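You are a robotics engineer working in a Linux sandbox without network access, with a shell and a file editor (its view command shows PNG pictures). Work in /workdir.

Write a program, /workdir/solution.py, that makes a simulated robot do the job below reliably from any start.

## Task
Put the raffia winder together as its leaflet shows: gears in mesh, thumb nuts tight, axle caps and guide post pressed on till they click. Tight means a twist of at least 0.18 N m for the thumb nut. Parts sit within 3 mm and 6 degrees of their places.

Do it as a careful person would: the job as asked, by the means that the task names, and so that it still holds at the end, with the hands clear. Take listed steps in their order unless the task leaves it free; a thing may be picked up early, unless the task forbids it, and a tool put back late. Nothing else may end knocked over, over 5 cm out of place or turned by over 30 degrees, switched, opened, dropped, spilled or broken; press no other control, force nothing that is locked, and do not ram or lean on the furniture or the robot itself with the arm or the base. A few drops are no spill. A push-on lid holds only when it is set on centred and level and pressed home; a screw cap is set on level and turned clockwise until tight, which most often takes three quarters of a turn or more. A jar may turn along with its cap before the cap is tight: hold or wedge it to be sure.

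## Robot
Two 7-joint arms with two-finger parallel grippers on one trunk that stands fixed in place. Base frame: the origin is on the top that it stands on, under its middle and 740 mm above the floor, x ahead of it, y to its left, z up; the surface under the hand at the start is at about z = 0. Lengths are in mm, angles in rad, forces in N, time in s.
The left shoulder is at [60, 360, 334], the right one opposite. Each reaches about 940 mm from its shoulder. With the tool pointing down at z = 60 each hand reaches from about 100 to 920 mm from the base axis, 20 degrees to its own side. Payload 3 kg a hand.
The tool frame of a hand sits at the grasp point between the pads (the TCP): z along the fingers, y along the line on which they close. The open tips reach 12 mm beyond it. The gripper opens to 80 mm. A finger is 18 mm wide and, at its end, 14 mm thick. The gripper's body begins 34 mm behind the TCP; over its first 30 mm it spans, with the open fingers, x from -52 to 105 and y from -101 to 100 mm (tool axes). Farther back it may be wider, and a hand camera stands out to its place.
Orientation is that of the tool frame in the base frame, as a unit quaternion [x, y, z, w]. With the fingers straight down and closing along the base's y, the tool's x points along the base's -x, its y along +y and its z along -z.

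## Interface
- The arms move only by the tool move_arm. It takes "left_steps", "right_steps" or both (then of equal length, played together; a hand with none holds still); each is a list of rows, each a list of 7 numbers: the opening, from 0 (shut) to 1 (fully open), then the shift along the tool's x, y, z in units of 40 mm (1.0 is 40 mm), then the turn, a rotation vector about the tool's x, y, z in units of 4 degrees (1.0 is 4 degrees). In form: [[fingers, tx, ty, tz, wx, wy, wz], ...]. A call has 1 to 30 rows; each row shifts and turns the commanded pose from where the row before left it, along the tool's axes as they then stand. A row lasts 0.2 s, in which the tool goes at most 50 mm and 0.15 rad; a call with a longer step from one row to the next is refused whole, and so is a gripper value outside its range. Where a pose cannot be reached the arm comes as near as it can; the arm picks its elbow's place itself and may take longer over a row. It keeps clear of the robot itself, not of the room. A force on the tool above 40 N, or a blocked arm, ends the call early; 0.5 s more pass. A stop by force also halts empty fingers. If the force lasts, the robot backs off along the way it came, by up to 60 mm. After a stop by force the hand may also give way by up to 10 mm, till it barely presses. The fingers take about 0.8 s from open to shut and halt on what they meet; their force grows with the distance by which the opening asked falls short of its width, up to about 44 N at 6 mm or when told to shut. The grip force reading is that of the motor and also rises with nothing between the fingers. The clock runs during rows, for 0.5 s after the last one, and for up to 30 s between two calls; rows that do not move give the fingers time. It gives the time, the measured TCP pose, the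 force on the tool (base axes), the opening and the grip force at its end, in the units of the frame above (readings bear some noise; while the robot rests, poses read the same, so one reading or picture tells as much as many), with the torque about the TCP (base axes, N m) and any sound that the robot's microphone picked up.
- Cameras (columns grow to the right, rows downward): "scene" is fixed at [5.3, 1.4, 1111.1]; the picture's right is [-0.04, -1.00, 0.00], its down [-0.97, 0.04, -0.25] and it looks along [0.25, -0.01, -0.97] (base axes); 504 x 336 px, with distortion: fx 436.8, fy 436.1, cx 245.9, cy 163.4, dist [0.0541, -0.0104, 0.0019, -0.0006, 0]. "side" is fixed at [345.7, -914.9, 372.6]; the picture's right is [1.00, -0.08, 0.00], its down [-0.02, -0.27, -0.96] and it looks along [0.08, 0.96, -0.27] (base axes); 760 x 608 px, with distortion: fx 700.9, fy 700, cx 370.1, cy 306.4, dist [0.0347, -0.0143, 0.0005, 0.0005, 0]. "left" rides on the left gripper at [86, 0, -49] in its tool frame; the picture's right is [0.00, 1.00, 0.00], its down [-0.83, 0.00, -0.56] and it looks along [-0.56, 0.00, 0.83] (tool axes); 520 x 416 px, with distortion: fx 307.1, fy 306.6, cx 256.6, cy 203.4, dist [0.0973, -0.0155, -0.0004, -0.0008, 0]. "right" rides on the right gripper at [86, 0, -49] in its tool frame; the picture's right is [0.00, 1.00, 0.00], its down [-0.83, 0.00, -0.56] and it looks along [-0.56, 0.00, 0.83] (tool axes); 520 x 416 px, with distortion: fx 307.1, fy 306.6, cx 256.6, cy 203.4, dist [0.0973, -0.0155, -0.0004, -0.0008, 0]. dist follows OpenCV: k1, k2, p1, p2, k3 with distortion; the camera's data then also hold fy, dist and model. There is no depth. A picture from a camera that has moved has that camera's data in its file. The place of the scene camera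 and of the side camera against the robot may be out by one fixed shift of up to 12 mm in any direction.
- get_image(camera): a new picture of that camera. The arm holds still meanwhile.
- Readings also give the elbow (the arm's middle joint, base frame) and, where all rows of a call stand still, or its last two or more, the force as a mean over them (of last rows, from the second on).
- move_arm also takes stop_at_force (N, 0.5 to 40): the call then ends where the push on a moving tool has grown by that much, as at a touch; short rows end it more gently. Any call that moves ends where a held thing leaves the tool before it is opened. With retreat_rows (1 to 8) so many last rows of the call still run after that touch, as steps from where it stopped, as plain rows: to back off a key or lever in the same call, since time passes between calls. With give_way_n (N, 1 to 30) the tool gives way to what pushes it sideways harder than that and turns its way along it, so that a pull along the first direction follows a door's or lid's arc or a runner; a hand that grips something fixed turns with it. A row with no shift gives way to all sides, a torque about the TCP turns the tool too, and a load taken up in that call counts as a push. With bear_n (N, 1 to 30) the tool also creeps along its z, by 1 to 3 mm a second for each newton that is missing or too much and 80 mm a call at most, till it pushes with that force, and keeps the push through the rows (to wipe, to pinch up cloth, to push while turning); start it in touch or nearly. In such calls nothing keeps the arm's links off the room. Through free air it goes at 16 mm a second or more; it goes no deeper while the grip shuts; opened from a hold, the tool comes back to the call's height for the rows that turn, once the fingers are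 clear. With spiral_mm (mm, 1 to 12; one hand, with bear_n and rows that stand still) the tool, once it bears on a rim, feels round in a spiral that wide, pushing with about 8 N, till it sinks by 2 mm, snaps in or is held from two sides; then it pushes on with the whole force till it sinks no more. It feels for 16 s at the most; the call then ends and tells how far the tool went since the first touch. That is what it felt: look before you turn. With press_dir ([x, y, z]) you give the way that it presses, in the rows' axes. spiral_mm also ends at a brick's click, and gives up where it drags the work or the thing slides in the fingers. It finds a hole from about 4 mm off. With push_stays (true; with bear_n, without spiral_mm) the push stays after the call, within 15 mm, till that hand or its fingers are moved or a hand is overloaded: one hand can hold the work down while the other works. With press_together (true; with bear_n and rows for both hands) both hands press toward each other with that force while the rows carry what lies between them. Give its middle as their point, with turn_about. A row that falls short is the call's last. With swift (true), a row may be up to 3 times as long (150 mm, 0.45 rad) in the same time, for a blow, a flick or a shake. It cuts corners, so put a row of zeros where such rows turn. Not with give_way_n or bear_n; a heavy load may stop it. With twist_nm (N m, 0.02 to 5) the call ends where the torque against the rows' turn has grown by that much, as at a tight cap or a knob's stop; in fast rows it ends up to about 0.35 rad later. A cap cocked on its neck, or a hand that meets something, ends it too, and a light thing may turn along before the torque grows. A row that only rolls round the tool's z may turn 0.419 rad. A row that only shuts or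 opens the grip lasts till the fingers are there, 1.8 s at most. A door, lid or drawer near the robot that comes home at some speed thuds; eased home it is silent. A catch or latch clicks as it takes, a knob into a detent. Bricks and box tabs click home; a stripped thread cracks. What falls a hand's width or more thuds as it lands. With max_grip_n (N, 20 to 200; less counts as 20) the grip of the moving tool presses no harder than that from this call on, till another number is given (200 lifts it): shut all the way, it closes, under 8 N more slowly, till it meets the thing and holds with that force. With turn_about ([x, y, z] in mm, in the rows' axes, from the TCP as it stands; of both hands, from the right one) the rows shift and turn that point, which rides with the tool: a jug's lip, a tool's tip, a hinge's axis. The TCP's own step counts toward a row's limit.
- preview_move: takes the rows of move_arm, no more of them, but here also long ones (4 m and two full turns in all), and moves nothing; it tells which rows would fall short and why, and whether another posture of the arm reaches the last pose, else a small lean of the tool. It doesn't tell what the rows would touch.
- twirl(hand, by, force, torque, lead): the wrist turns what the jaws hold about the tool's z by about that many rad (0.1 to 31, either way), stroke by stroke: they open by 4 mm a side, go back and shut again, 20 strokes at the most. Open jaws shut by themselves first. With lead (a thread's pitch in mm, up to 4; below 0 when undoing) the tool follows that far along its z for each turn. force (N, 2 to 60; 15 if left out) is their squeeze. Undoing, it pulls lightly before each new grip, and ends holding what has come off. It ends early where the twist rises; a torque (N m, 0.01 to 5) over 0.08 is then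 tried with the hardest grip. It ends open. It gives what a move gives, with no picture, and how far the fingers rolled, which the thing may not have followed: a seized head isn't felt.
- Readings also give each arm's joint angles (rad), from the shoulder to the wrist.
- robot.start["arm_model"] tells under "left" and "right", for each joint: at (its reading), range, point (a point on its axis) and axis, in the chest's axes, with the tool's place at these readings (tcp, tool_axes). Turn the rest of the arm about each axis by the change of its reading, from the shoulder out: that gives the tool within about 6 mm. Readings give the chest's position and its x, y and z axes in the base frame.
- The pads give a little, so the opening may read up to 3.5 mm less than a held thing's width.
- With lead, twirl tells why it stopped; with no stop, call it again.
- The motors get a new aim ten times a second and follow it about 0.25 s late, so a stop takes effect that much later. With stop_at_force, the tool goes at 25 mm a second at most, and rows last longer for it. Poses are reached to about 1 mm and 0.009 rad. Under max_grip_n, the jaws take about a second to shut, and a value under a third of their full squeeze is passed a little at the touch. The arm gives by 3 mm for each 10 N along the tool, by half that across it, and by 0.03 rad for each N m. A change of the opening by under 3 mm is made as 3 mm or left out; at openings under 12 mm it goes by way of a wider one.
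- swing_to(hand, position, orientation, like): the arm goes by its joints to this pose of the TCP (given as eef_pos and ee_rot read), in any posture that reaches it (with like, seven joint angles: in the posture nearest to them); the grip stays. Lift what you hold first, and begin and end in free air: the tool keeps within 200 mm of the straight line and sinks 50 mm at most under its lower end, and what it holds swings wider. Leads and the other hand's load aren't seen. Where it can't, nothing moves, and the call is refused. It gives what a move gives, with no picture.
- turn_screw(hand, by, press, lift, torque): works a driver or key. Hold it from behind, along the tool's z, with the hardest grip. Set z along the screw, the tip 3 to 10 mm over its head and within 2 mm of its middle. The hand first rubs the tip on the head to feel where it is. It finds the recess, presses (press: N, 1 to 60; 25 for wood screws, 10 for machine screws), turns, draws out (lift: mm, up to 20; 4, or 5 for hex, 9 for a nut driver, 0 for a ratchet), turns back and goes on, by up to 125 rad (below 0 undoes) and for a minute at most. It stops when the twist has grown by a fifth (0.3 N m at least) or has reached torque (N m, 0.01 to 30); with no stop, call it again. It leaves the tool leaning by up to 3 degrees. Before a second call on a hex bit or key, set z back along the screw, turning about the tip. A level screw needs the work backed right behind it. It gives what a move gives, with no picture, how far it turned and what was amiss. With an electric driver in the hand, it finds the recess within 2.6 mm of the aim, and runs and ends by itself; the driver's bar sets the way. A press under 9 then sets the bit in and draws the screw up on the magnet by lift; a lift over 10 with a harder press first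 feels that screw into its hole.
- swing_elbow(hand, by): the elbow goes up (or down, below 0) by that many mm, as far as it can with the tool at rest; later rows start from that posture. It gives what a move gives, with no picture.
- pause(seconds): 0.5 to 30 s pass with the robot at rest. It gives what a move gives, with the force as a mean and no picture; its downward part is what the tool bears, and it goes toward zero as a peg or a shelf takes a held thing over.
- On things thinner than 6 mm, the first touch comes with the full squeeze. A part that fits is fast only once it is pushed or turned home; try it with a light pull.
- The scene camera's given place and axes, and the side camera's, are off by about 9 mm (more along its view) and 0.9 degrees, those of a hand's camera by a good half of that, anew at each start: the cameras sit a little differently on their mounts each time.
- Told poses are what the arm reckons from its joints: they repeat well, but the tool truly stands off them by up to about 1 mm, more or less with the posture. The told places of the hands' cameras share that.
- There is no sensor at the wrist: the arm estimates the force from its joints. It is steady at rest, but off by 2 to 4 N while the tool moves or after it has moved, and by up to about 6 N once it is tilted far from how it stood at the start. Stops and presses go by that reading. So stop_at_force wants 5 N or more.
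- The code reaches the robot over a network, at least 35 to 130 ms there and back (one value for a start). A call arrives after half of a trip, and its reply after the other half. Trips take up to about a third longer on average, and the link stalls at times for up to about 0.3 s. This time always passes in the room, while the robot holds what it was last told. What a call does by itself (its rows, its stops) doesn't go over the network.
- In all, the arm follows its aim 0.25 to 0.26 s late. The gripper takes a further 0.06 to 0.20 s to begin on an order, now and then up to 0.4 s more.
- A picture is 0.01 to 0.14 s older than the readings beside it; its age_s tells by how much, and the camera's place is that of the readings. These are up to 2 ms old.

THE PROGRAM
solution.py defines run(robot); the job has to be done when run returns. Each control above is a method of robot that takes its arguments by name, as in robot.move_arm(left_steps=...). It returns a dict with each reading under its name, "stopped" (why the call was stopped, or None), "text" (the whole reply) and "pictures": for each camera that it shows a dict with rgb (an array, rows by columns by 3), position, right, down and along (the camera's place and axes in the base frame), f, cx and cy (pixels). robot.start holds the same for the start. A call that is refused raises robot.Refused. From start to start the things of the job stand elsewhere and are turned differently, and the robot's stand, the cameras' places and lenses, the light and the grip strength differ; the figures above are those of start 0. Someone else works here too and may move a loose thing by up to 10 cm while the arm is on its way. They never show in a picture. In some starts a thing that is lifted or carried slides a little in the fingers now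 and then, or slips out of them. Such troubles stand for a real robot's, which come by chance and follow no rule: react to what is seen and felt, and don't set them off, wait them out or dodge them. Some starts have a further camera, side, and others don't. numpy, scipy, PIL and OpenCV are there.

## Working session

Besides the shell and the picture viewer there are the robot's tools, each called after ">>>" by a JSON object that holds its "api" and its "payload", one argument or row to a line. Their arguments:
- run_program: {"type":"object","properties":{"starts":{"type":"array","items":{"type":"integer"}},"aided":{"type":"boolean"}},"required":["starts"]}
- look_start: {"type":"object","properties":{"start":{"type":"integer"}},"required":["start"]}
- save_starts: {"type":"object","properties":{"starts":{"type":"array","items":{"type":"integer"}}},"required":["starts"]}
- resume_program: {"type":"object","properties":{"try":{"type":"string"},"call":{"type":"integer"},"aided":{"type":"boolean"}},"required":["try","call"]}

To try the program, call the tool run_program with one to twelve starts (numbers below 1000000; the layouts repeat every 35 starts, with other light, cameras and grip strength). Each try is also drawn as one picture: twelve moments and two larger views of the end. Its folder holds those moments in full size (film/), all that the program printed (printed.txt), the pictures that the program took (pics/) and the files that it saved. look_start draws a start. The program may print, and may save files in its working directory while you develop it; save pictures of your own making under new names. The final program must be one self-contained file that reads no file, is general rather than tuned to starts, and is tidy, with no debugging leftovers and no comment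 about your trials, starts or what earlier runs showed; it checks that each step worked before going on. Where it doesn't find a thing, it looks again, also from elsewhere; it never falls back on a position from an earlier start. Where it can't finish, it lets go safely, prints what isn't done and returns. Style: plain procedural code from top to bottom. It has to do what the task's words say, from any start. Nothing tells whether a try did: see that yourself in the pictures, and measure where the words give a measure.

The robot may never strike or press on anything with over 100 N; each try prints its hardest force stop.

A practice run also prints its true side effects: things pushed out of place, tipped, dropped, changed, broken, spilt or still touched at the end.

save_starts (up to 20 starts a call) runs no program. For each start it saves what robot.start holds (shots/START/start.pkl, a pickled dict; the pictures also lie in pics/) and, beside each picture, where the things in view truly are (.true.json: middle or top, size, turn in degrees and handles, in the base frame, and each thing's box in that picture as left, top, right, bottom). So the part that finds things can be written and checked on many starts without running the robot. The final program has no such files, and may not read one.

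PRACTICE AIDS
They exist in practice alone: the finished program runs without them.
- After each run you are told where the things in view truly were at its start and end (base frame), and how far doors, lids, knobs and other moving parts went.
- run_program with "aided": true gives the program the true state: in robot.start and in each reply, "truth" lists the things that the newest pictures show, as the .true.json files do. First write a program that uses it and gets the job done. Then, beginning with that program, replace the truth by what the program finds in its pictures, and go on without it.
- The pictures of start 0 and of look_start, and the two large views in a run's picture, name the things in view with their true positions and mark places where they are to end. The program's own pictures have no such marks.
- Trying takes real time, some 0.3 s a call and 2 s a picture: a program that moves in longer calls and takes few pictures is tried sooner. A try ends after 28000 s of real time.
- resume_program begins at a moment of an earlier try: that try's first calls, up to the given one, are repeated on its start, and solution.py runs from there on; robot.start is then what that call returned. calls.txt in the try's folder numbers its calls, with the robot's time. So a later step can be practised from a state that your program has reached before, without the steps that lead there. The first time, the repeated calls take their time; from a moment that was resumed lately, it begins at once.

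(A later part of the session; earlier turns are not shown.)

View /workdir/runs/026_start7/film.png

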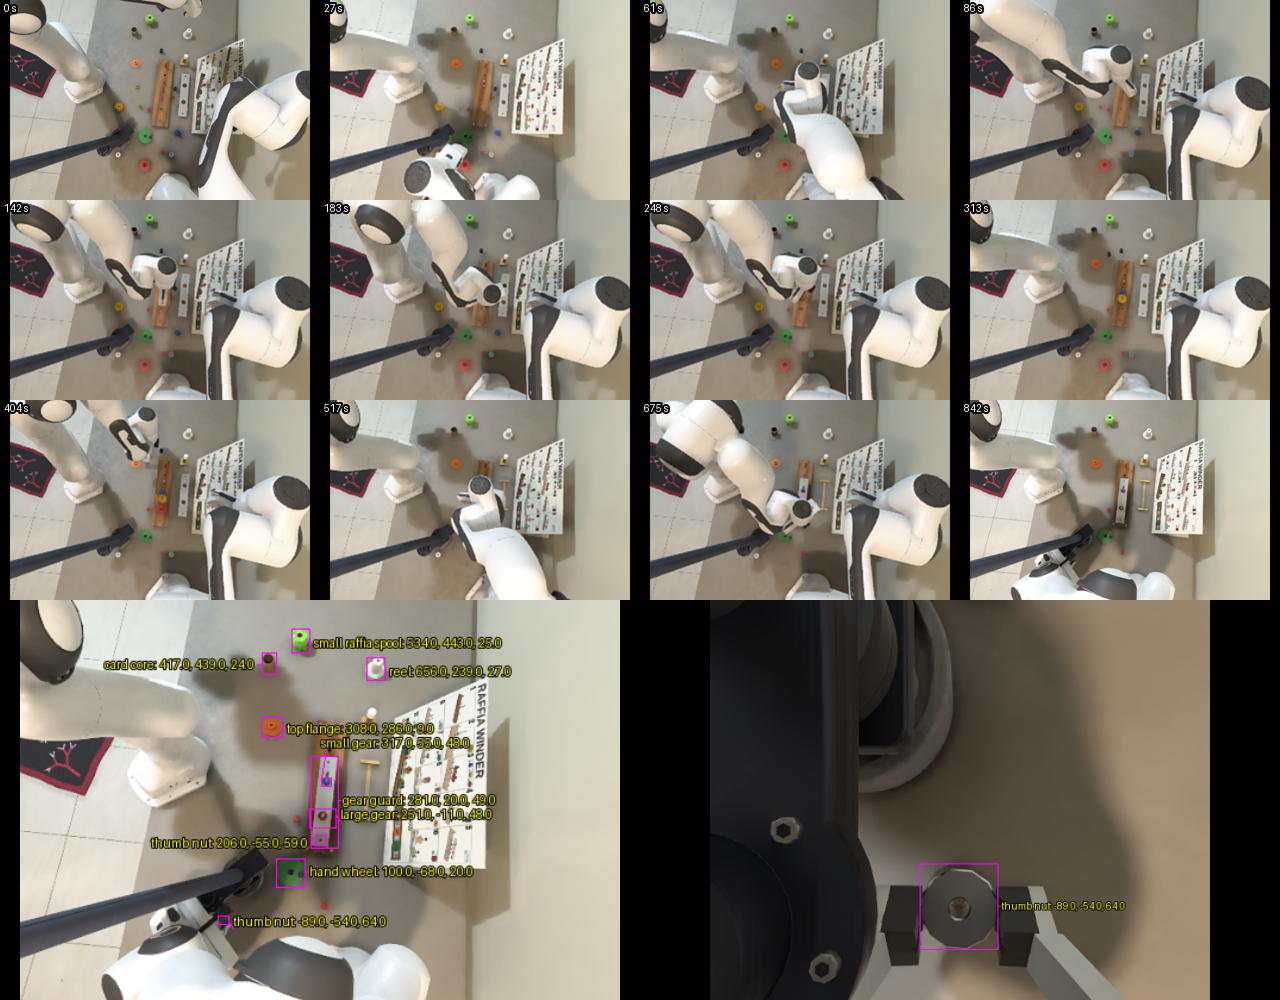

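```bash
cd /workdir; ls; wc -l src/*; cat src/a_head.py src/b_vision.py
```

```text
__pycache__
ba0.py
ba1.py
cams.pkl
cams24.pkl
cmp.py
dev.py
ed.py
ex.py
ex2.py
extra.py
fing.pkl
fing.py
fing2.py
fix24.pkl
hard.py
kin.py
leaflets.pkl
lf.py
lib0.py
mech.py
mk.py
mk.sh
mont.py
obs.py
pics
pr.sh
q.py
reach.py
rs.py
runs
sh.py
shots
sim.py
solution.py
src
start0
t.py
t1.py
t2.py
tv.py
v
vis0.py
vis1.py
  271 src/a_head.py
  248 src/b_vision.py
  121 src/c_detect.py
  264 src/d_motion.py
  125 src/e_map.py
  234 src/f_parts.py
  243 src/g_steps.py
 1506 total
"""Puts the raffia winder together in the order of its leaflet.

The base is found in the scene picture, and each hand camera is calibrated on it. The hand cameras
then find the loose parts by their outlines and colours. Every part is looked at again before it is
gripped, in the fingers before it is fitted, and in its place afterwards.

Lengths are in mm and angles in degrees. A pose is a pair of a position and a rotation matrix. The
kit's frame lies on the table under the middle of the base, x toward the leaflet, y along the base.
"""
import functools
import itertools

import cv2
import numpy as np
from scipy.spatial.distance import cdist
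from scipy.spatial.transform import Rotation

# ---------------------------------------------------------------------------------------- the kit

WOODEN_PIN, POST_HOLE, NEAR_STUD, TALL_AXLE, SHORT_AXLE, MEDIUM_AXLE, FAR_STUD = 148, 98, 52, -2, -41, -95, -158
PINS = {WOODEN_PIN: (5.4, 78), NEAR_STUD: (2.9, 63), TALL_AXLE: (4, 138), SHORT_AXLE: (4, 45),
        MEDIUM_AXLE: (4, 83), FAR_STUD: (2.9, 63)}  # place along the base: radius, top
GUARD_REST, POST_STAND, WALL = (115, 0, 12), (100, 190, 0), (390, 0, 0)

# rounds: (x, y, bottom, top, radius); blocks: (bottom, top, half length, half width);
# rings: (x, y, z, radius), edges that hide nothing; socket: (z, half side) of a square hole;
# teeth: their number; period: the smallest turn after which the thing looks the same;
# hold: (width, height of the fingertips) for the grip.
SHAPES = {
    'base': dict(blocks=[(0, 18, 42, 185)], rounds=[(0, y, 18, top - 3, r) for y, (r, top) in PINS.items()],
                 rings=[(0, POST_HOLE, 18, 5)] + [(x, y, 18.3, 3.5) for x in (-32, 32) for y in (-176, 176)]),
    'wall': dict(blocks=[(0, 700, 1, 1000)]),
    'stand': dict(blocks=[(0, 16, 20, 20)]),
    'rest': dict(blocks=[(0, 12, 32, 5)]),
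    'mast': dict(rounds=[(0, 0, 0, 85, 50)] + [(-0.2 * z, 0, 104 + z, 144 + z, 20) for z in range(0, 480, 40)],
                 blocks=[(84, 104, 76, 28)]),
    'pedestal': dict(rounds=[(0, 0, 0, 140, 72), (0, 0, 140, 640, 62), (-50, 0, 0, 90, 90)]),
    'guard': dict(blocks=[(0, 5, 22, 120)], period=360, hold=(44, 1),
                  rings=[(0, 105, 5, 3.2), (0, 51, 5, 11.5), (0, -42, 5, 11.5), (0, -105, 5, 3.2)]),
    'post': dict(rounds=[(0, 0, 18, 73, 8), (0, 0, 73, 76, 10.9), (0, 0, 88, 94, 11)], hold=(22, 76)),
    'large gear': dict(teeth=20, rounds=[(0, 0, 9.4, 24.4, 10.3)], blocks=[(24.4, 37.8, 7.05, 7.05)],
                       rings=[(0, 0, 39.7, 4.1)], period=90, hold=(20.6, 14)),
    'middle gear': dict(teeth=16, rounds=[(0, 0, 9.4, 16.8, 10.4)], rings=[(0, 0, 16.8, 4.2)],
                        period=22.5, hold=(20.6, 11.5)),
    'small gear': dict(teeth=10, rounds=[(0, 0, 9.4, 24.4, 10.3)], blocks=[(24.4, 37.8, 7.05, 7.05)],
                       rings=[(0, 0, 39.7, 4.1)], period=180, hold=(20.6, 14)),
    'wheel': dict(rounds=[(0, 0, 0, 9.8, 35.9), (27.1, 0, 9.8, 38, 6.7)], socket=(9.8, 7.23),
                  period=360, hold=(72, 2)),
    'flange': dict(rounds=[(0, 0, 0, 4, 27.9), (0, 0, 4, 15.9, 10.8)], rings=[(0, 0, 15.9, 4.35)], hold=(21.6, 7)),
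    'spool': dict(rounds=[(0, 0, 5, 45, 25.2)], rings=[(0, 0, 49, 22.4), (0, 0, 49.8, 7.2)], hold=(51, 30)),
    'reel': dict(rounds=[(0, 0, 0, 4.6, 28), (0, 0, 4.6, 50.2, 14)], rings=[(0, 0, 52.5, 12.2), (0, 0, 52.5, 4.3)],
                 hold=(28, 44)),
    'core': dict(rounds=[(0, 0, 0, 47.5, 17.75)], rings=[(0, 0, 47.5, 14.4)], hold=(36, 38)),
    'pillar': dict(rounds=[(0, 0, 0, 27.9, 8.9)], rings=[(0, 0, 27.9, 3.35)], hold=(18, 17)),
    'cap': dict(rounds=[(0, 0, 0, 15.7, 9.1)], hold=(18.2, 5)),
    'bush': dict(rounds=[(0, 0, 0, 9.3, 9.3)], rings=[(0, 0, 9.3, 4.25)], hold=(18.6, 1.7)),
    'nut': dict(rounds=[(0, 0, 4, 13.6, 12.6)], rings=[(0, 0, 13.6, 3.1)], hold=(25.5, 4.5)),
}
LOOSE = {'large gear': 1, 'middle gear': 1, 'small gear': 1, 'wheel': 1, 'flange': 1, 'spool': 1, 'reel': 1,
         'core': 1, 'pillar': 2, 'cap': 2, 'bush': 3, 'nut': 2}
# Hue and least saturation against the table's colour; the grey parts have limits of lightness instead.
HUES = {'large gear': (-2, 0.3), 'cap': (-2, 0.3), 'flange': (-45, 0.3), 'core': (-63, 0.08), 'bush': (-78, 0.3),
        'middle gear': (-85, 0.3), 'spool': (-119, 0.3), 'wheel': (-145, 0.3), 'small gear': (122, 0.3)}
GREYS = {'pillar': (-3, -0.2), 'nut': (-0.7, 3), 'reel': (-0.6, 3)}
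SOFT, PRESSED = ('core', 'spool'), ('cap', 'post')
TIGHT = 0.3  # N m, the twist that a thumb nut is given
DOUBTFUL, SURE = 0.4, 0.5  # scores of a sighting
LEAFLET_SLOPE = np.array([0.48, 0, 0.877])

# -------------------------------------------------------------------------------------- the robot

HANDS = ('left', 'right')
SIDE = {'left': 1, 'right': -1}
SHOULDER = {hand: np.array([60, 360.0 * SIDE[hand], 334]) for hand in HANDS}
CAMERA_PLACE, CAMERA_LOOK = np.array([86, 0, -49.0]), np.array([-0.56, 0, 0.83])
SPANS = 215, 705  # least and greatest distance of the wrist from the shoulder
WRIST_MIDDLE, WRIST_RANGE = -45, 150  # the left tool's yaw from its bearing; the right one is mirrored
UP = np.array([0, 0, 1.0])
TIPS = 12.3
PALM_ROOM = 28  # how far a pin may stand up between the fingers, from the TCP
ALL_TILTS = (-15, 0, 12, 25, 35, 45, 53)
GOOD_PLAN = 6

# Boxes in the tool frame, (x from, x to, y from, y to, front end in z); all reach back to the wrist.
# The fingers' y counts from the pad's face.
FINGER_BOXES = np.array([[-9, 9, 0, 15, TIPS], [-10, 10, 8, 17, -3], [-10, 10, 8, 20, -6], [-11, 11, 8, 25, -11],
                         [-11, 11, 8, 30, -18]])
# The ends of the edges that a finger shows to the hand's camera.
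FINGER_EDGES = [((8.3, 1.5, 10), (8.5, 13.3, 10.1)), ((8.8, 9.3, 9), (8.9, 9.3, -4.5)),
                ((8.8, 14.3, 7.5), (8.8, 14.3, -4.5)), ((7.5, 7.9, -5.9), (-7.5, 7.9, -5.9)),
                ((-8.7, 1, -5.4), (-8.7, 7.5, -5.5)), ((-8.7, 0, 0.5), (-8.7, 0, -4.5))]
BODY_BOXES = np.array([[-21, 21, -94, 94, -34], [-21, 21, -102, 102, -44], [-53, -21, -17, 17, -45],
                       [21, 40, -6, 6, -83], [40, 56, -6, 6, -77], [56, 72, -6, 6, -70], [72, 108, -15, 15, -44],
                       [-26, 26, -102, 102, -90], [-45, 45, -45, 45, -100], [-70, 70, -70, 70, -125]], float)

state = {}


class Trouble(Exception):
    """A step cannot be finished."""


class Slip(Trouble):
    """A part has left the fingers."""


# --------------------------------------------------------------------------------------- geometry

def unit(v):
    return v / np.maximum(np.linalg.norm(v, axis=-1, keepdims=True), 1e-9)


def wrap(angle, period=360):
    return (angle + period / 2) % period - period / 2


def turn(x=0, y=0, z=0):
    """The rotation matrix of a rotation vector."""
    return cv2.Rodrigues(np.radians([x, y, z]).astype(float))[0]


def turn_vector(rotation):
    return np.degrees(Rotation.from_matrix(rotation).as_rotvec())


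def yaw_of(rotation):
    return np.degrees(np.arctan2(rotation[1, 0] - rotation[0, 1], rotation[0, 0] + rotation[1, 1]))


def placed(pose, points):
    return np.asarray(points, float) @ pose[1].T + pose[0]


def local(pose, points):
    return (np.asarray(points, float) - pose[0]) @ pose[1]


def compose(outer, inner):
    return placed(outer, inner[0]), outer[1] @ inner[1]


def inverse(pose):
    return -pose[0] @ pose[1], pose[1].T


def upright(position, yaw=0):
    return np.array(position, float), turn(z=yaw)


def shifted(pose, shift):
    return pose[0] + shift, pose[1]


def mesh(*axes):
    """All combinations of the values along the axes, one to a row."""
    return np.stack(np.meshgrid(*axes, indexing='ij'), -1).reshape(-1, len(axes)).astype(float)


def ring(x, y, z, radius, count=28):
    """Points on a level circle, and the directions of the circle there."""
    angles = (np.arange(count) + 0.5) * 2 * np.pi / count
    out = np.stack([np.cos(angles), np.sin(angles), 0 * angles], 1)
    return [x, y, z] + radius * out, np.cross(UP, out)


def line(start, end, count):
    start, end = np.array(start, float), np.array(end, float)
    share = (np.arange(count)[:, None] + 0.5) / count
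    return start + share * (end - start), np.tile(unit(end - start), (count, 1))


def rectangle(z, half_x, half_y):
    corners = [(half_x, half_y, z), (-half_x, half_y, z), (-half_x, -half_y, z), (half_x, -half_y, z)]
    counts = [int(4 + half / 5) for half in (half_x, half_y, half_x, half_y)]
    return [line(corners[i], corners[(i + 1) % 4], counts[i]) for i in range(4)]


def join(pieces):
    return np.vstack([piece[0] for piece in pieces]), np.vstack([piece[1] for piece in pieces])


def tooth_outline(teeth, z):
    pitch = 1.5 * teeth
    flank = [(pitch - 3.6, 2.3), (pitch, 2.2), (pitch + 2.7, 0.96)]
    tooth = [(r, -half / r) for r, half in flank] + [(r, half / r) for r, half in flank[::-1]]
    corners = np.array([[r * np.cos(a + k * 2 * np.pi / teeth), r * np.sin(a + k * 2 * np.pi / teeth), z]
                        for k in range(teeth) for r, a in tooth])
    following = np.roll(corners, -1, 0)
    return (corners + following) / 2, unit(following - corners)


def solids(kind, teeth_by=2.7):
    """The cylinders of a thing; a gear's disc reaches that far beyond its pitch circle."""
    shape = SHAPES[kind]
    disc = [(0, 0, 0, 9.4, 1.5 * shape['teeth'] + teeth_by)] if 'teeth' in shape else []
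    return disc + shape.get('rounds', [])


def radius_of(kind):
    return max([np.hypot(x, y) + r for x, y, _, _, r in solids(kind)]
               + [np.hypot(*block[2:]) for block in SHAPES[kind].get('blocks', [])])


def height_of(kind):
    shape = SHAPES[kind]
    return max([solid[3] for solid in solids(kind)] + [mark[2] for mark in shape.get('rings', [])]
               + [block[1] for block in shape.get('blocks', [])])


def beside(kind, pose, points):
    """How far the points lie beside a thing, seen from above."""
    seen = np.abs(local(pose, points)[..., :2])
    if kind in ('base', 'guard', 'stand'):
        return np.linalg.norm(np.maximum(seen - SHAPES[kind]['blocks'][0][2:], 0), axis=-1)
    return np.maximum(np.linalg.norm(seen, axis=-1) - radius_of(kind), 0)


def behind_box(points, eye, low, high):
    """Which points a box hides from the eye."""
    ray = eye - points
    ray[np.abs(ray) < 1e-9] = 1e-9
    a, b = (low - points) / ray, (high - points) / ray
    return np.maximum(np.minimum(a, b).max(1), 0) < np.minimum(np.maximum(a, b).min(1), 1)


def behind_shape(kind, points, eye, grow=-0.3):
    """Which points a thing hides from the eye, all in the thing's own frame."""
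    hidden = np.zeros(len(points), bool)
    ray = eye - points
    rise = np.where(np.abs(ray[:, 2]) < 1e-9, 1e-9, ray[:, 2])
    for x, y, bottom, top, radius in solids(kind, 2.7 if grow > 0 else -3.6):
        a, b = (bottom - grow - points[:, 2]) / rise, (top + grow - points[:, 2]) / rise
        enter, leave = np.maximum(np.minimum(a, b), 0), np.minimum(np.maximum(a, b), 1)
        out = points[:, :2] - [x, y]
        nearest = np.clip(-(out * ray[:, :2]).sum(1) / ((ray[:, :2] ** 2).sum(1) + 1e-9), enter, leave)
        hidden |= (enter < leave) & (np.hypot(*(out + nearest[:, None] * ray[:, :2]).T) < radius + grow)
    for bottom, top, half_x, half_y in SHAPES[kind].get('blocks', []):
        hidden |= behind_box(points, eye, np.array([-half_x, -half_y, bottom]) - grow,
                             np.array([half_x, half_y, top]) + grow)
    return hidden


def outline(kind, eye):
    """Points and directions of the edges that a thing shows to the eye, in its own frame."""
    if kind == 'leaflet':
        rows = [line(s * LEAFLET_SLOPE + [0, -200, 3], s * LEAFLET_SLOPE + [0, 200, 3], 30) for s in (0, 98, 186, 303)]
        columns = [line([0, y, 3], 270 * LEAFLET_SLOPE + [0, y, 3], 20) for y in (-207.5, -40, 119, 207.5)]
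        return join(rows + columns)
    shape = SHAPES[kind]
    pieces = [ring(*mark, 16) for mark in shape.get('rings', [])]
    for x, y, bottom, top, radius in shape.get('rounds', []):
        if kind != 'base':
            pieces += [ring(x, y, bottom, radius), ring(x, y, top, radius)]
        toward = eye[:2] - [x, y]
        spread = np.arccos(min(radius / max(np.linalg.norm(toward), 1e-9), 1))
        for angle in np.arctan2(toward[1], toward[0]) + np.array([-spread, spread]):
            foot = [x + radius * np.cos(angle), y + radius * np.sin(angle)]
            pieces.append(line([*foot, bottom], [*foot, top], int(min(1 + (top - bottom) / 3, 10))))
    for bottom, top, half_x, half_y in shape.get('blocks', []):
        pieces += rectangle(top, half_x, half_y)
    if 'socket' in shape:
        pieces += rectangle(*shape['socket'], shape['socket'][1])
    if 'teeth' in shape:
        for z, facing in ((9.4, eye[2] > 9.4), (0, eye[2] < 0)):
            points, directions = tooth_outline(shape['teeth'], z)
            shown = facing | ((np.cross(directions, UP) * unit((eye - points) * [1, 1, 0])).sum(1) > 0.6)
            pieces.append((points[shown], directions[shown]))
    points, directions = join(pieces)
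    shown = ~behind_shape(kind, points, eye)
    return points[shown], directions[shown]


# --------------------------------------------------------------------------------------- pictures

def make_view(picture, tool=None, opening=80):
    """A picture with its camera's data, its edges, and the hand that took it."""
    rgb = picture['rgb'].astype(np.float32)
    tones = cv2.GaussianBlur(16 * np.sqrt(rgb + 8), (0, 0), 0.7)
    logs = np.log(cv2.GaussianBlur(rgb, (0, 0), 1.0) + 6)
    tints = np.dstack([logs[..., 0] - logs[..., 1], logs[..., 2] - logs[..., 1], logs.mean(2)])
    tints -= np.median(tints[(np.hypot(tints[..., 0], tints[..., 1]) < 0.35) & (tints[..., 2] > 4)], 0)
    axes = Rotation.from_matrix(np.array([picture['right'], picture['down'], picture['along']]).T).as_matrix()
    told = np.array(picture['position'], float), axes
    lens = picture['f'], picture.get('fy', picture['f']), picture['cx'], picture['cy'], *picture['dist']
    return dict(tones=tones, grain=cv2.GaussianBlur(grain(tones), (0, 0), 1.0), tints=tints, told=told, camera=told,
                lens=lens, tool=tool, opening=opening)


def grain(tones):
    """The direction of the edges at each pixel, as a doubled angle whose length tells how distinct it is."""
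    across, down = (cv2.Sobel(tones, cv2.CV_32F, *order, scale=1 / 8) for order in ((1, 0), (0, 1)))
    a, b, c = (across * across).mean(2), (down * down).mean(2), (across * down).mean(2)
    return np.dstack([a - b, 2 * c]) / (a + b + 4)[..., None]


def corrected(view, fix):
    """The view with its camera shifted and turned on its mount."""
    return dict(view, camera=compose(view['told'], (fix[:3], turn(*fix[3:6]))))


def project(view, points):
    seen = local(view['camera'], points)
    f, fy, cx, cy, k1, k2, p1, p2, k3 = view['lens']
    depth = np.maximum(seen[..., 2], 1e-3)
    x, y = np.clip(seen[..., 0] / depth, -1.3, 1.3), np.clip(seen[..., 1] / depth, -1.3, 1.3)
    r2 = x * x + y * y
    bulge = 1 + r2 * (k1 + r2 * (k2 + r2 * k3))
    return np.stack([f * (x * bulge + 2 * p1 * x * y + p2 * (r2 + 2 * x * x)) + cx,
                     fy * (y * bulge + p1 * (r2 + 2 * y * y) + 2 * p2 * x * y) + cy], -1)


def sample(image, pixels, mode=cv2.INTER_LINEAR):
    """The image's values at a table of pixels."""
    values = cv2.remap(image, pixels.astype(np.float32), None, mode, borderMode=cv2.BORDER_REPLICATE)
    return values.reshape(*pixels.shape[:2], -1)


def in_frame(view, pixels, margin=3):
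    size = np.array(view['tones'].shape[1::-1])
    return ((pixels > margin) & (pixels < size - 1 - margin)).all(-1)


def in_sight(view, points, others=(), margin=1):
    """Which points lie in the picture, hidden neither by the fingers nor by the other things."""
    eye = view['camera'][0]
    shown = in_frame(view, project(view, points))
    if view['tool']:
        for mirror in ([1, 1, 1], [1, -1, 1]):
            pad = [0, view['opening'] / 2, 0]
            seen, origin = (local(view['tool'], p) * mirror - pad for p in (points, eye))
            for x0, x1, y0, y1, front in FINGER_BOXES:
                shown &= ~behind_box(seen, origin, np.array([x0, y0, -40]) - margin, np.array([x1, y1, front]) + margin)
    for other in others:
        seen, origin = local(other['pose'], points), local(other['pose'], eye)
        if other['kind'] == 'leaflet':
            slab = upright([0, 0, 0])[0], turn(y=np.degrees(np.arcsin(LEAFLET_SLOPE[0])))
            shown &= ~behind_box(local(slab, seen), local(slab, origin), [-5, -215, 0], [30, 215, 310])
        else:
            shown &= ~behind_shape(other['kind'], seen, origin, margin)
    return shown


def edges_in(view, kind, pose, others=()):
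    """The edges of a thing that the view should show, in its own frame, and their share of all its edges."""
    points, directions = outline(kind, local(pose, view['camera'][0]))
    shown = in_sight(view, placed(pose, points), others)
    return points[shown], directions[shown], shown.mean()


def edge_match(view, points, directions):
    """For rows of points: how well the picture's edges run along the given directions, up to 1."""
    pixels = project(view, points)
    along = unit(project(view, points + 0.2 * directions) - pixels)
    found = sample(view['grain'], pixels)
    match = found[..., 0] * (along[..., 1] ** 2 - along[..., 0] ** 2) - 2 * found[..., 1] * along.prod(-1)
    return (match * in_frame(view, pixels)).mean(-1)


def edge_gaps(view, points, directions, reach):
    """For each point: its pixel, the normal there, how far along it the picture's edge lies, and a weight."""
    pixels = project(view, points)
    along = unit(project(view, points + 0.2 * directions) - pixels)
    normals = along[:, ::-1] * [1, -1]
    steps = np.arange(-reach - 1, reach + 1.01, 0.5)
    cuts = pixels[:, None] + steps[:, None] * normals[:, None]
    profile = sum(sample(view['tones'], cuts + k * along[:, None], cv2.INTER_CUBIC) for k in (-1, 0, 1)) / 3
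    slope = np.sqrt(((profile[:, 2:] - profile[:, :-2]) ** 2).mean(2))
    steps, before, middle, after = steps[2:-2], slope[:, :-2], slope[:, 1:-1], slope[:, 2:]
    peaks = (middle >= after) & (middle > before)
    best = np.argmax(peaks * np.sqrt(middle) * np.exp(-(steps / reach) ** 2), 1)
    a, b, c = (values[np.arange(len(points)), best] for values in (before, middle, after))
    gaps = steps[best] + 0.25 * np.clip((a - c) / np.minimum(a - 2 * b + c, -1e-6), -1, 1)
    return pixels, normals, gaps, 4 * peaks.any(1) * b * b / (b * b + 16) / (1 + (gaps / (0.35 * reach)) ** 2)


def nudged(pose, change, frame=np.eye(3)):
    """The pose shifted and turned in place, along and about the axes of the frame."""
    return pose[0] + frame @ change[:3], turn(*(frame @ change[3:])) @ pose[1]


def search_pose(views, kind, pose, shifts, yaws=(0,), others=()):
    """The best of the shifted and turned poses, with its match."""
    best = pose, -1
    for yaw in yaws:
        trial = pose[0], pose[1] @ turn(z=yaw)
        total, weight = np.zeros(len(shifts)), 1e-9
        for view in views:
            points, directions, share = edges_in(view, kind, trial, others)
            if len(points) >= 8:
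                total += share * edge_match(view, placed(trial, points) + shifts[:, None], directions @ trial[1].T)
                weight += share
        if total.max() / weight > best[1]:
            best = shifted(trial, shifts[total.argmax()]), total.max() / weight
    return best


def fit_pose(views, kind, pose, freedom, others=(), frame=np.eye(3), reaches=(3, 2.5, 2, 2)):
    """Draws a thing's outline onto the edges in the views; freedom tells how far it may shift and turn."""
    change, stiffness = np.zeros(6), 1 / np.maximum(freedom, 1e-3) ** 2
    for reach in reaches:
        normal, pull = np.diag(stiffness), -stiffness * change
        trial = nudged(pose, change, frame)
        for view in views:
            points, directions, _ = edges_in(view, kind, trial, others)
            if len(points) < 8:
                continue
            pixels, normals, gaps, weights = edge_gaps(view, placed(trial, points), directions @ trial[1].T, reach)
            slopes = np.stack([((project(view, placed(nudged(trial, step, frame), points)) - pixels) * normals).sum(1)
                               for step in 0.01 * np.eye(6)], 1) / 0.01
            normal += slopes.T @ (slopes * weights[:, None])
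            pull += slopes.T @ (weights * gaps)
        change += np.linalg.solve(normal, pull)
    return search_pose(views, kind, nudged(pose, change, frame), np.zeros((1, 3)), others=others)


def flatten(view, image, xs, ys, z):
    """The image as it lies on a level plane, rows along x and columns along y, and where it is known."""
    pixels = project(view, mesh(xs, ys, [z]).reshape(len(xs), len(ys), 3))
    return sample(image, pixels), in_frame(view, pixels)


# ------------------------------------------------------------- the base, the cameras, the leaflet

def woodiness(view):
    warmth = view['tints'][..., 0] - view['tints'][..., 1]
    return np.clip((warmth - np.percentile(warmth, 25) - 0.3) / 0.3, 0, 1).astype(np.float32)


def find_base(views, middle, reach, yaws, cell=4):
    """The pose and match of the wooden bar of the base's size that stands out best."""
    steps = np.arange(-reach - 220, reach + 221, cell)
    xs, ys = middle[0] + steps, middle[1] + steps
    flats = [flatten(view, woodiness(view), xs, ys, 12) for view in views]
    wood = sum(flat[..., 0] * known for flat, known in flats) / np.maximum(sum(known for _, known in flats), 1)
    offsets = mesh(*[np.arange(-220, 221, cell)] * 2, [0])
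    best = None, -1
    for yaw in yaws:
        beyond = (np.abs(offsets @ turn(z=yaw))[:, :2] - [43, 186]).max(1)
        bar, border = np.clip(0.5 - beyond / cell, 0, 1), np.clip(0.5 - (np.abs(beyond - 12) - 12) / cell, 0, 1)
        pattern = (bar / bar.sum() - border / border.sum()).reshape(int(len(offsets) ** 0.5), -1)
        match = cv2.matchTemplate(wood.astype(np.float32), pattern.astype(np.float32), cv2.TM_CCORR)
        if match.max() > best[1]:
            row, column = np.unravel_index(match.argmax(), match.shape)
            best = upright([xs[row] + 220, ys[column] + 220, 0], yaw), match.max()
    return best


def softened(view, blur):
    return dict(view, grain=cv2.GaussianBlur(view['grain'], (0, 0), blur))


def on_fingers(view, lines):
    """Points and directions along the given lines of both fingers, in the base frame."""
    points, directions = join([line(*ends, 8) for ends in lines])
    points = points + [0, view['opening'] / 2, 0]
    points, directions = join([(points, directions), (points * [1, -1, 1], directions * [1, -1, 1])])
    return placed(view['tool'], points), directions @ view['tool'][1].T


def camera_shift(views):
    """Roughly how far a hand's camera is shifted on its mount, by the edges, dark pads and light backs of the fingers."""
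    view = softened(dict(views[0], grain=np.mean([view['grain'] for view in views], 0)), 1.5)
    light = np.mean([view['tints'][..., 2] for view in views], 0)
    points, directions = on_fingers(view, FINGER_EDGES)
    pad, back = (on_fingers(view, [((8.8, y, 8), (8.8, y, 0))])[0] for y in (7, 11.8))
    layers, matches = [mesh(range(-18, 19), range(-18, 19), [depth]) for depth in range(-24, 25)], []
    for shifts in layers:
        shifts = (shifts @ view['told'][1].T)[:, None]
        contrast = sample(light, project(view, back - shifts)) - sample(light, project(view, pad - shifts))
        matches.append(edge_match(view, points - shifts, directions) + np.clip(contrast, -0.5, 0.5).mean((1, 2)))
    return np.vstack(layers)[np.argmax(matches)]


def calibrate(views, kit):
    """How a hand's camera sits on its mount and where that hand finds the kit, with the outline's match."""
    spread = np.array([6, 6, 9, 0.6, 0.6, 0.6, 8, 8, 2])
    values = np.append(camera_shift(views), np.zeros(6))
    kit, _ = search_pose([softened(corrected(view, values), 2) for view in views], 'base', kit,
                         mesh(range(-24, 25, 2), range(-24, 25, 2), [0]), np.arange(-4, 4.1, 0.5))

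    def kit_at(guess):
        return nudged(kit, np.array([guess[6], guess[7], 0, 0, 0, guess[8]]))

    def equations(view, points_at, directions, reach, shown):
        pixels, normals, gaps, weights = edge_gaps(corrected(view, values), points_at(values), directions, reach)
        slopes = np.stack([((project(corrected(view, guess), points_at(guess)) - pixels) * normals).sum(1)
                           for guess in values + 0.01 * np.eye(9)], 1) / 0.01
        return slopes.T @ (slopes * (weights * shown)[:, None]), slopes.T @ (weights * shown * gaps)

    for reach in (6, 6, 5, 4, 3, 3, 2, 2):
        normal, pull, pose = np.diag(1 / spread ** 2), -values / spread ** 2, kit_at(values)
        for view in views:
            seen = corrected(view, values)
            eye = local(pose, seen['camera'][0])
            guard = outline('guard', eye - GUARD_REST)
            points, directions = join([outline('base', eye), (guard[0] + GUARD_REST, guard[1])])
            own, own_pull = equations(view, lambda guess: placed(kit_at(guess), points), directions @ pose[1].T,
                                      reach, in_sight(seen, placed(pose, points), margin=3))
            points, directions = on_fingers(view, FINGER_EDGES)
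            fingers, fingers_pull = equations(view, lambda guess: points, directions, reach,
                                              in_frame(view, project(seen, points)) / len(views))
            # Each view's told pose has a small error of its own, which is eliminated here.
            share = own[:, :6] @ np.linalg.inv(own[:6, :6] + np.diag(1 / np.repeat([0.5, 0.08], 3) ** 2))
            normal += own - share @ own[:6] + fingers
            pull += own_pull - share @ own_pull[:6] + fingers_pull
        values += np.linalg.solve(normal, pull)
    match = search_pose([corrected(view, values) for view in views], 'base', kit_at(values), np.zeros((1, 3)))[1]
    return values[:6], kit_at(values), match


def find_leaflet(views, kit):
    """The pose of the leaflet behind the base, by its edges and the lines between its pictures."""
    pose = compose(kit, upright([170, 0, 0]))
    blurred = [softened(view, 1.5) for view in views]
    pose, _ = search_pose(blurred, 'leaflet', pose, mesh(range(-36, 40, 3), range(-75, 76, 3), [0]) @ kit[1].T,
                          np.arange(-6, 6.1, 1))
    pose, _ = search_pose(views, 'leaflet', pose, mesh(range(-3, 4), range(-3, 4), [0]), np.arange(-1, 1.1, 0.25))
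    return shifted(pose, kit[1][:, 0] * max(0, GUARD_REST[0] + 43 - local(kit, pose[0])[0]))
```

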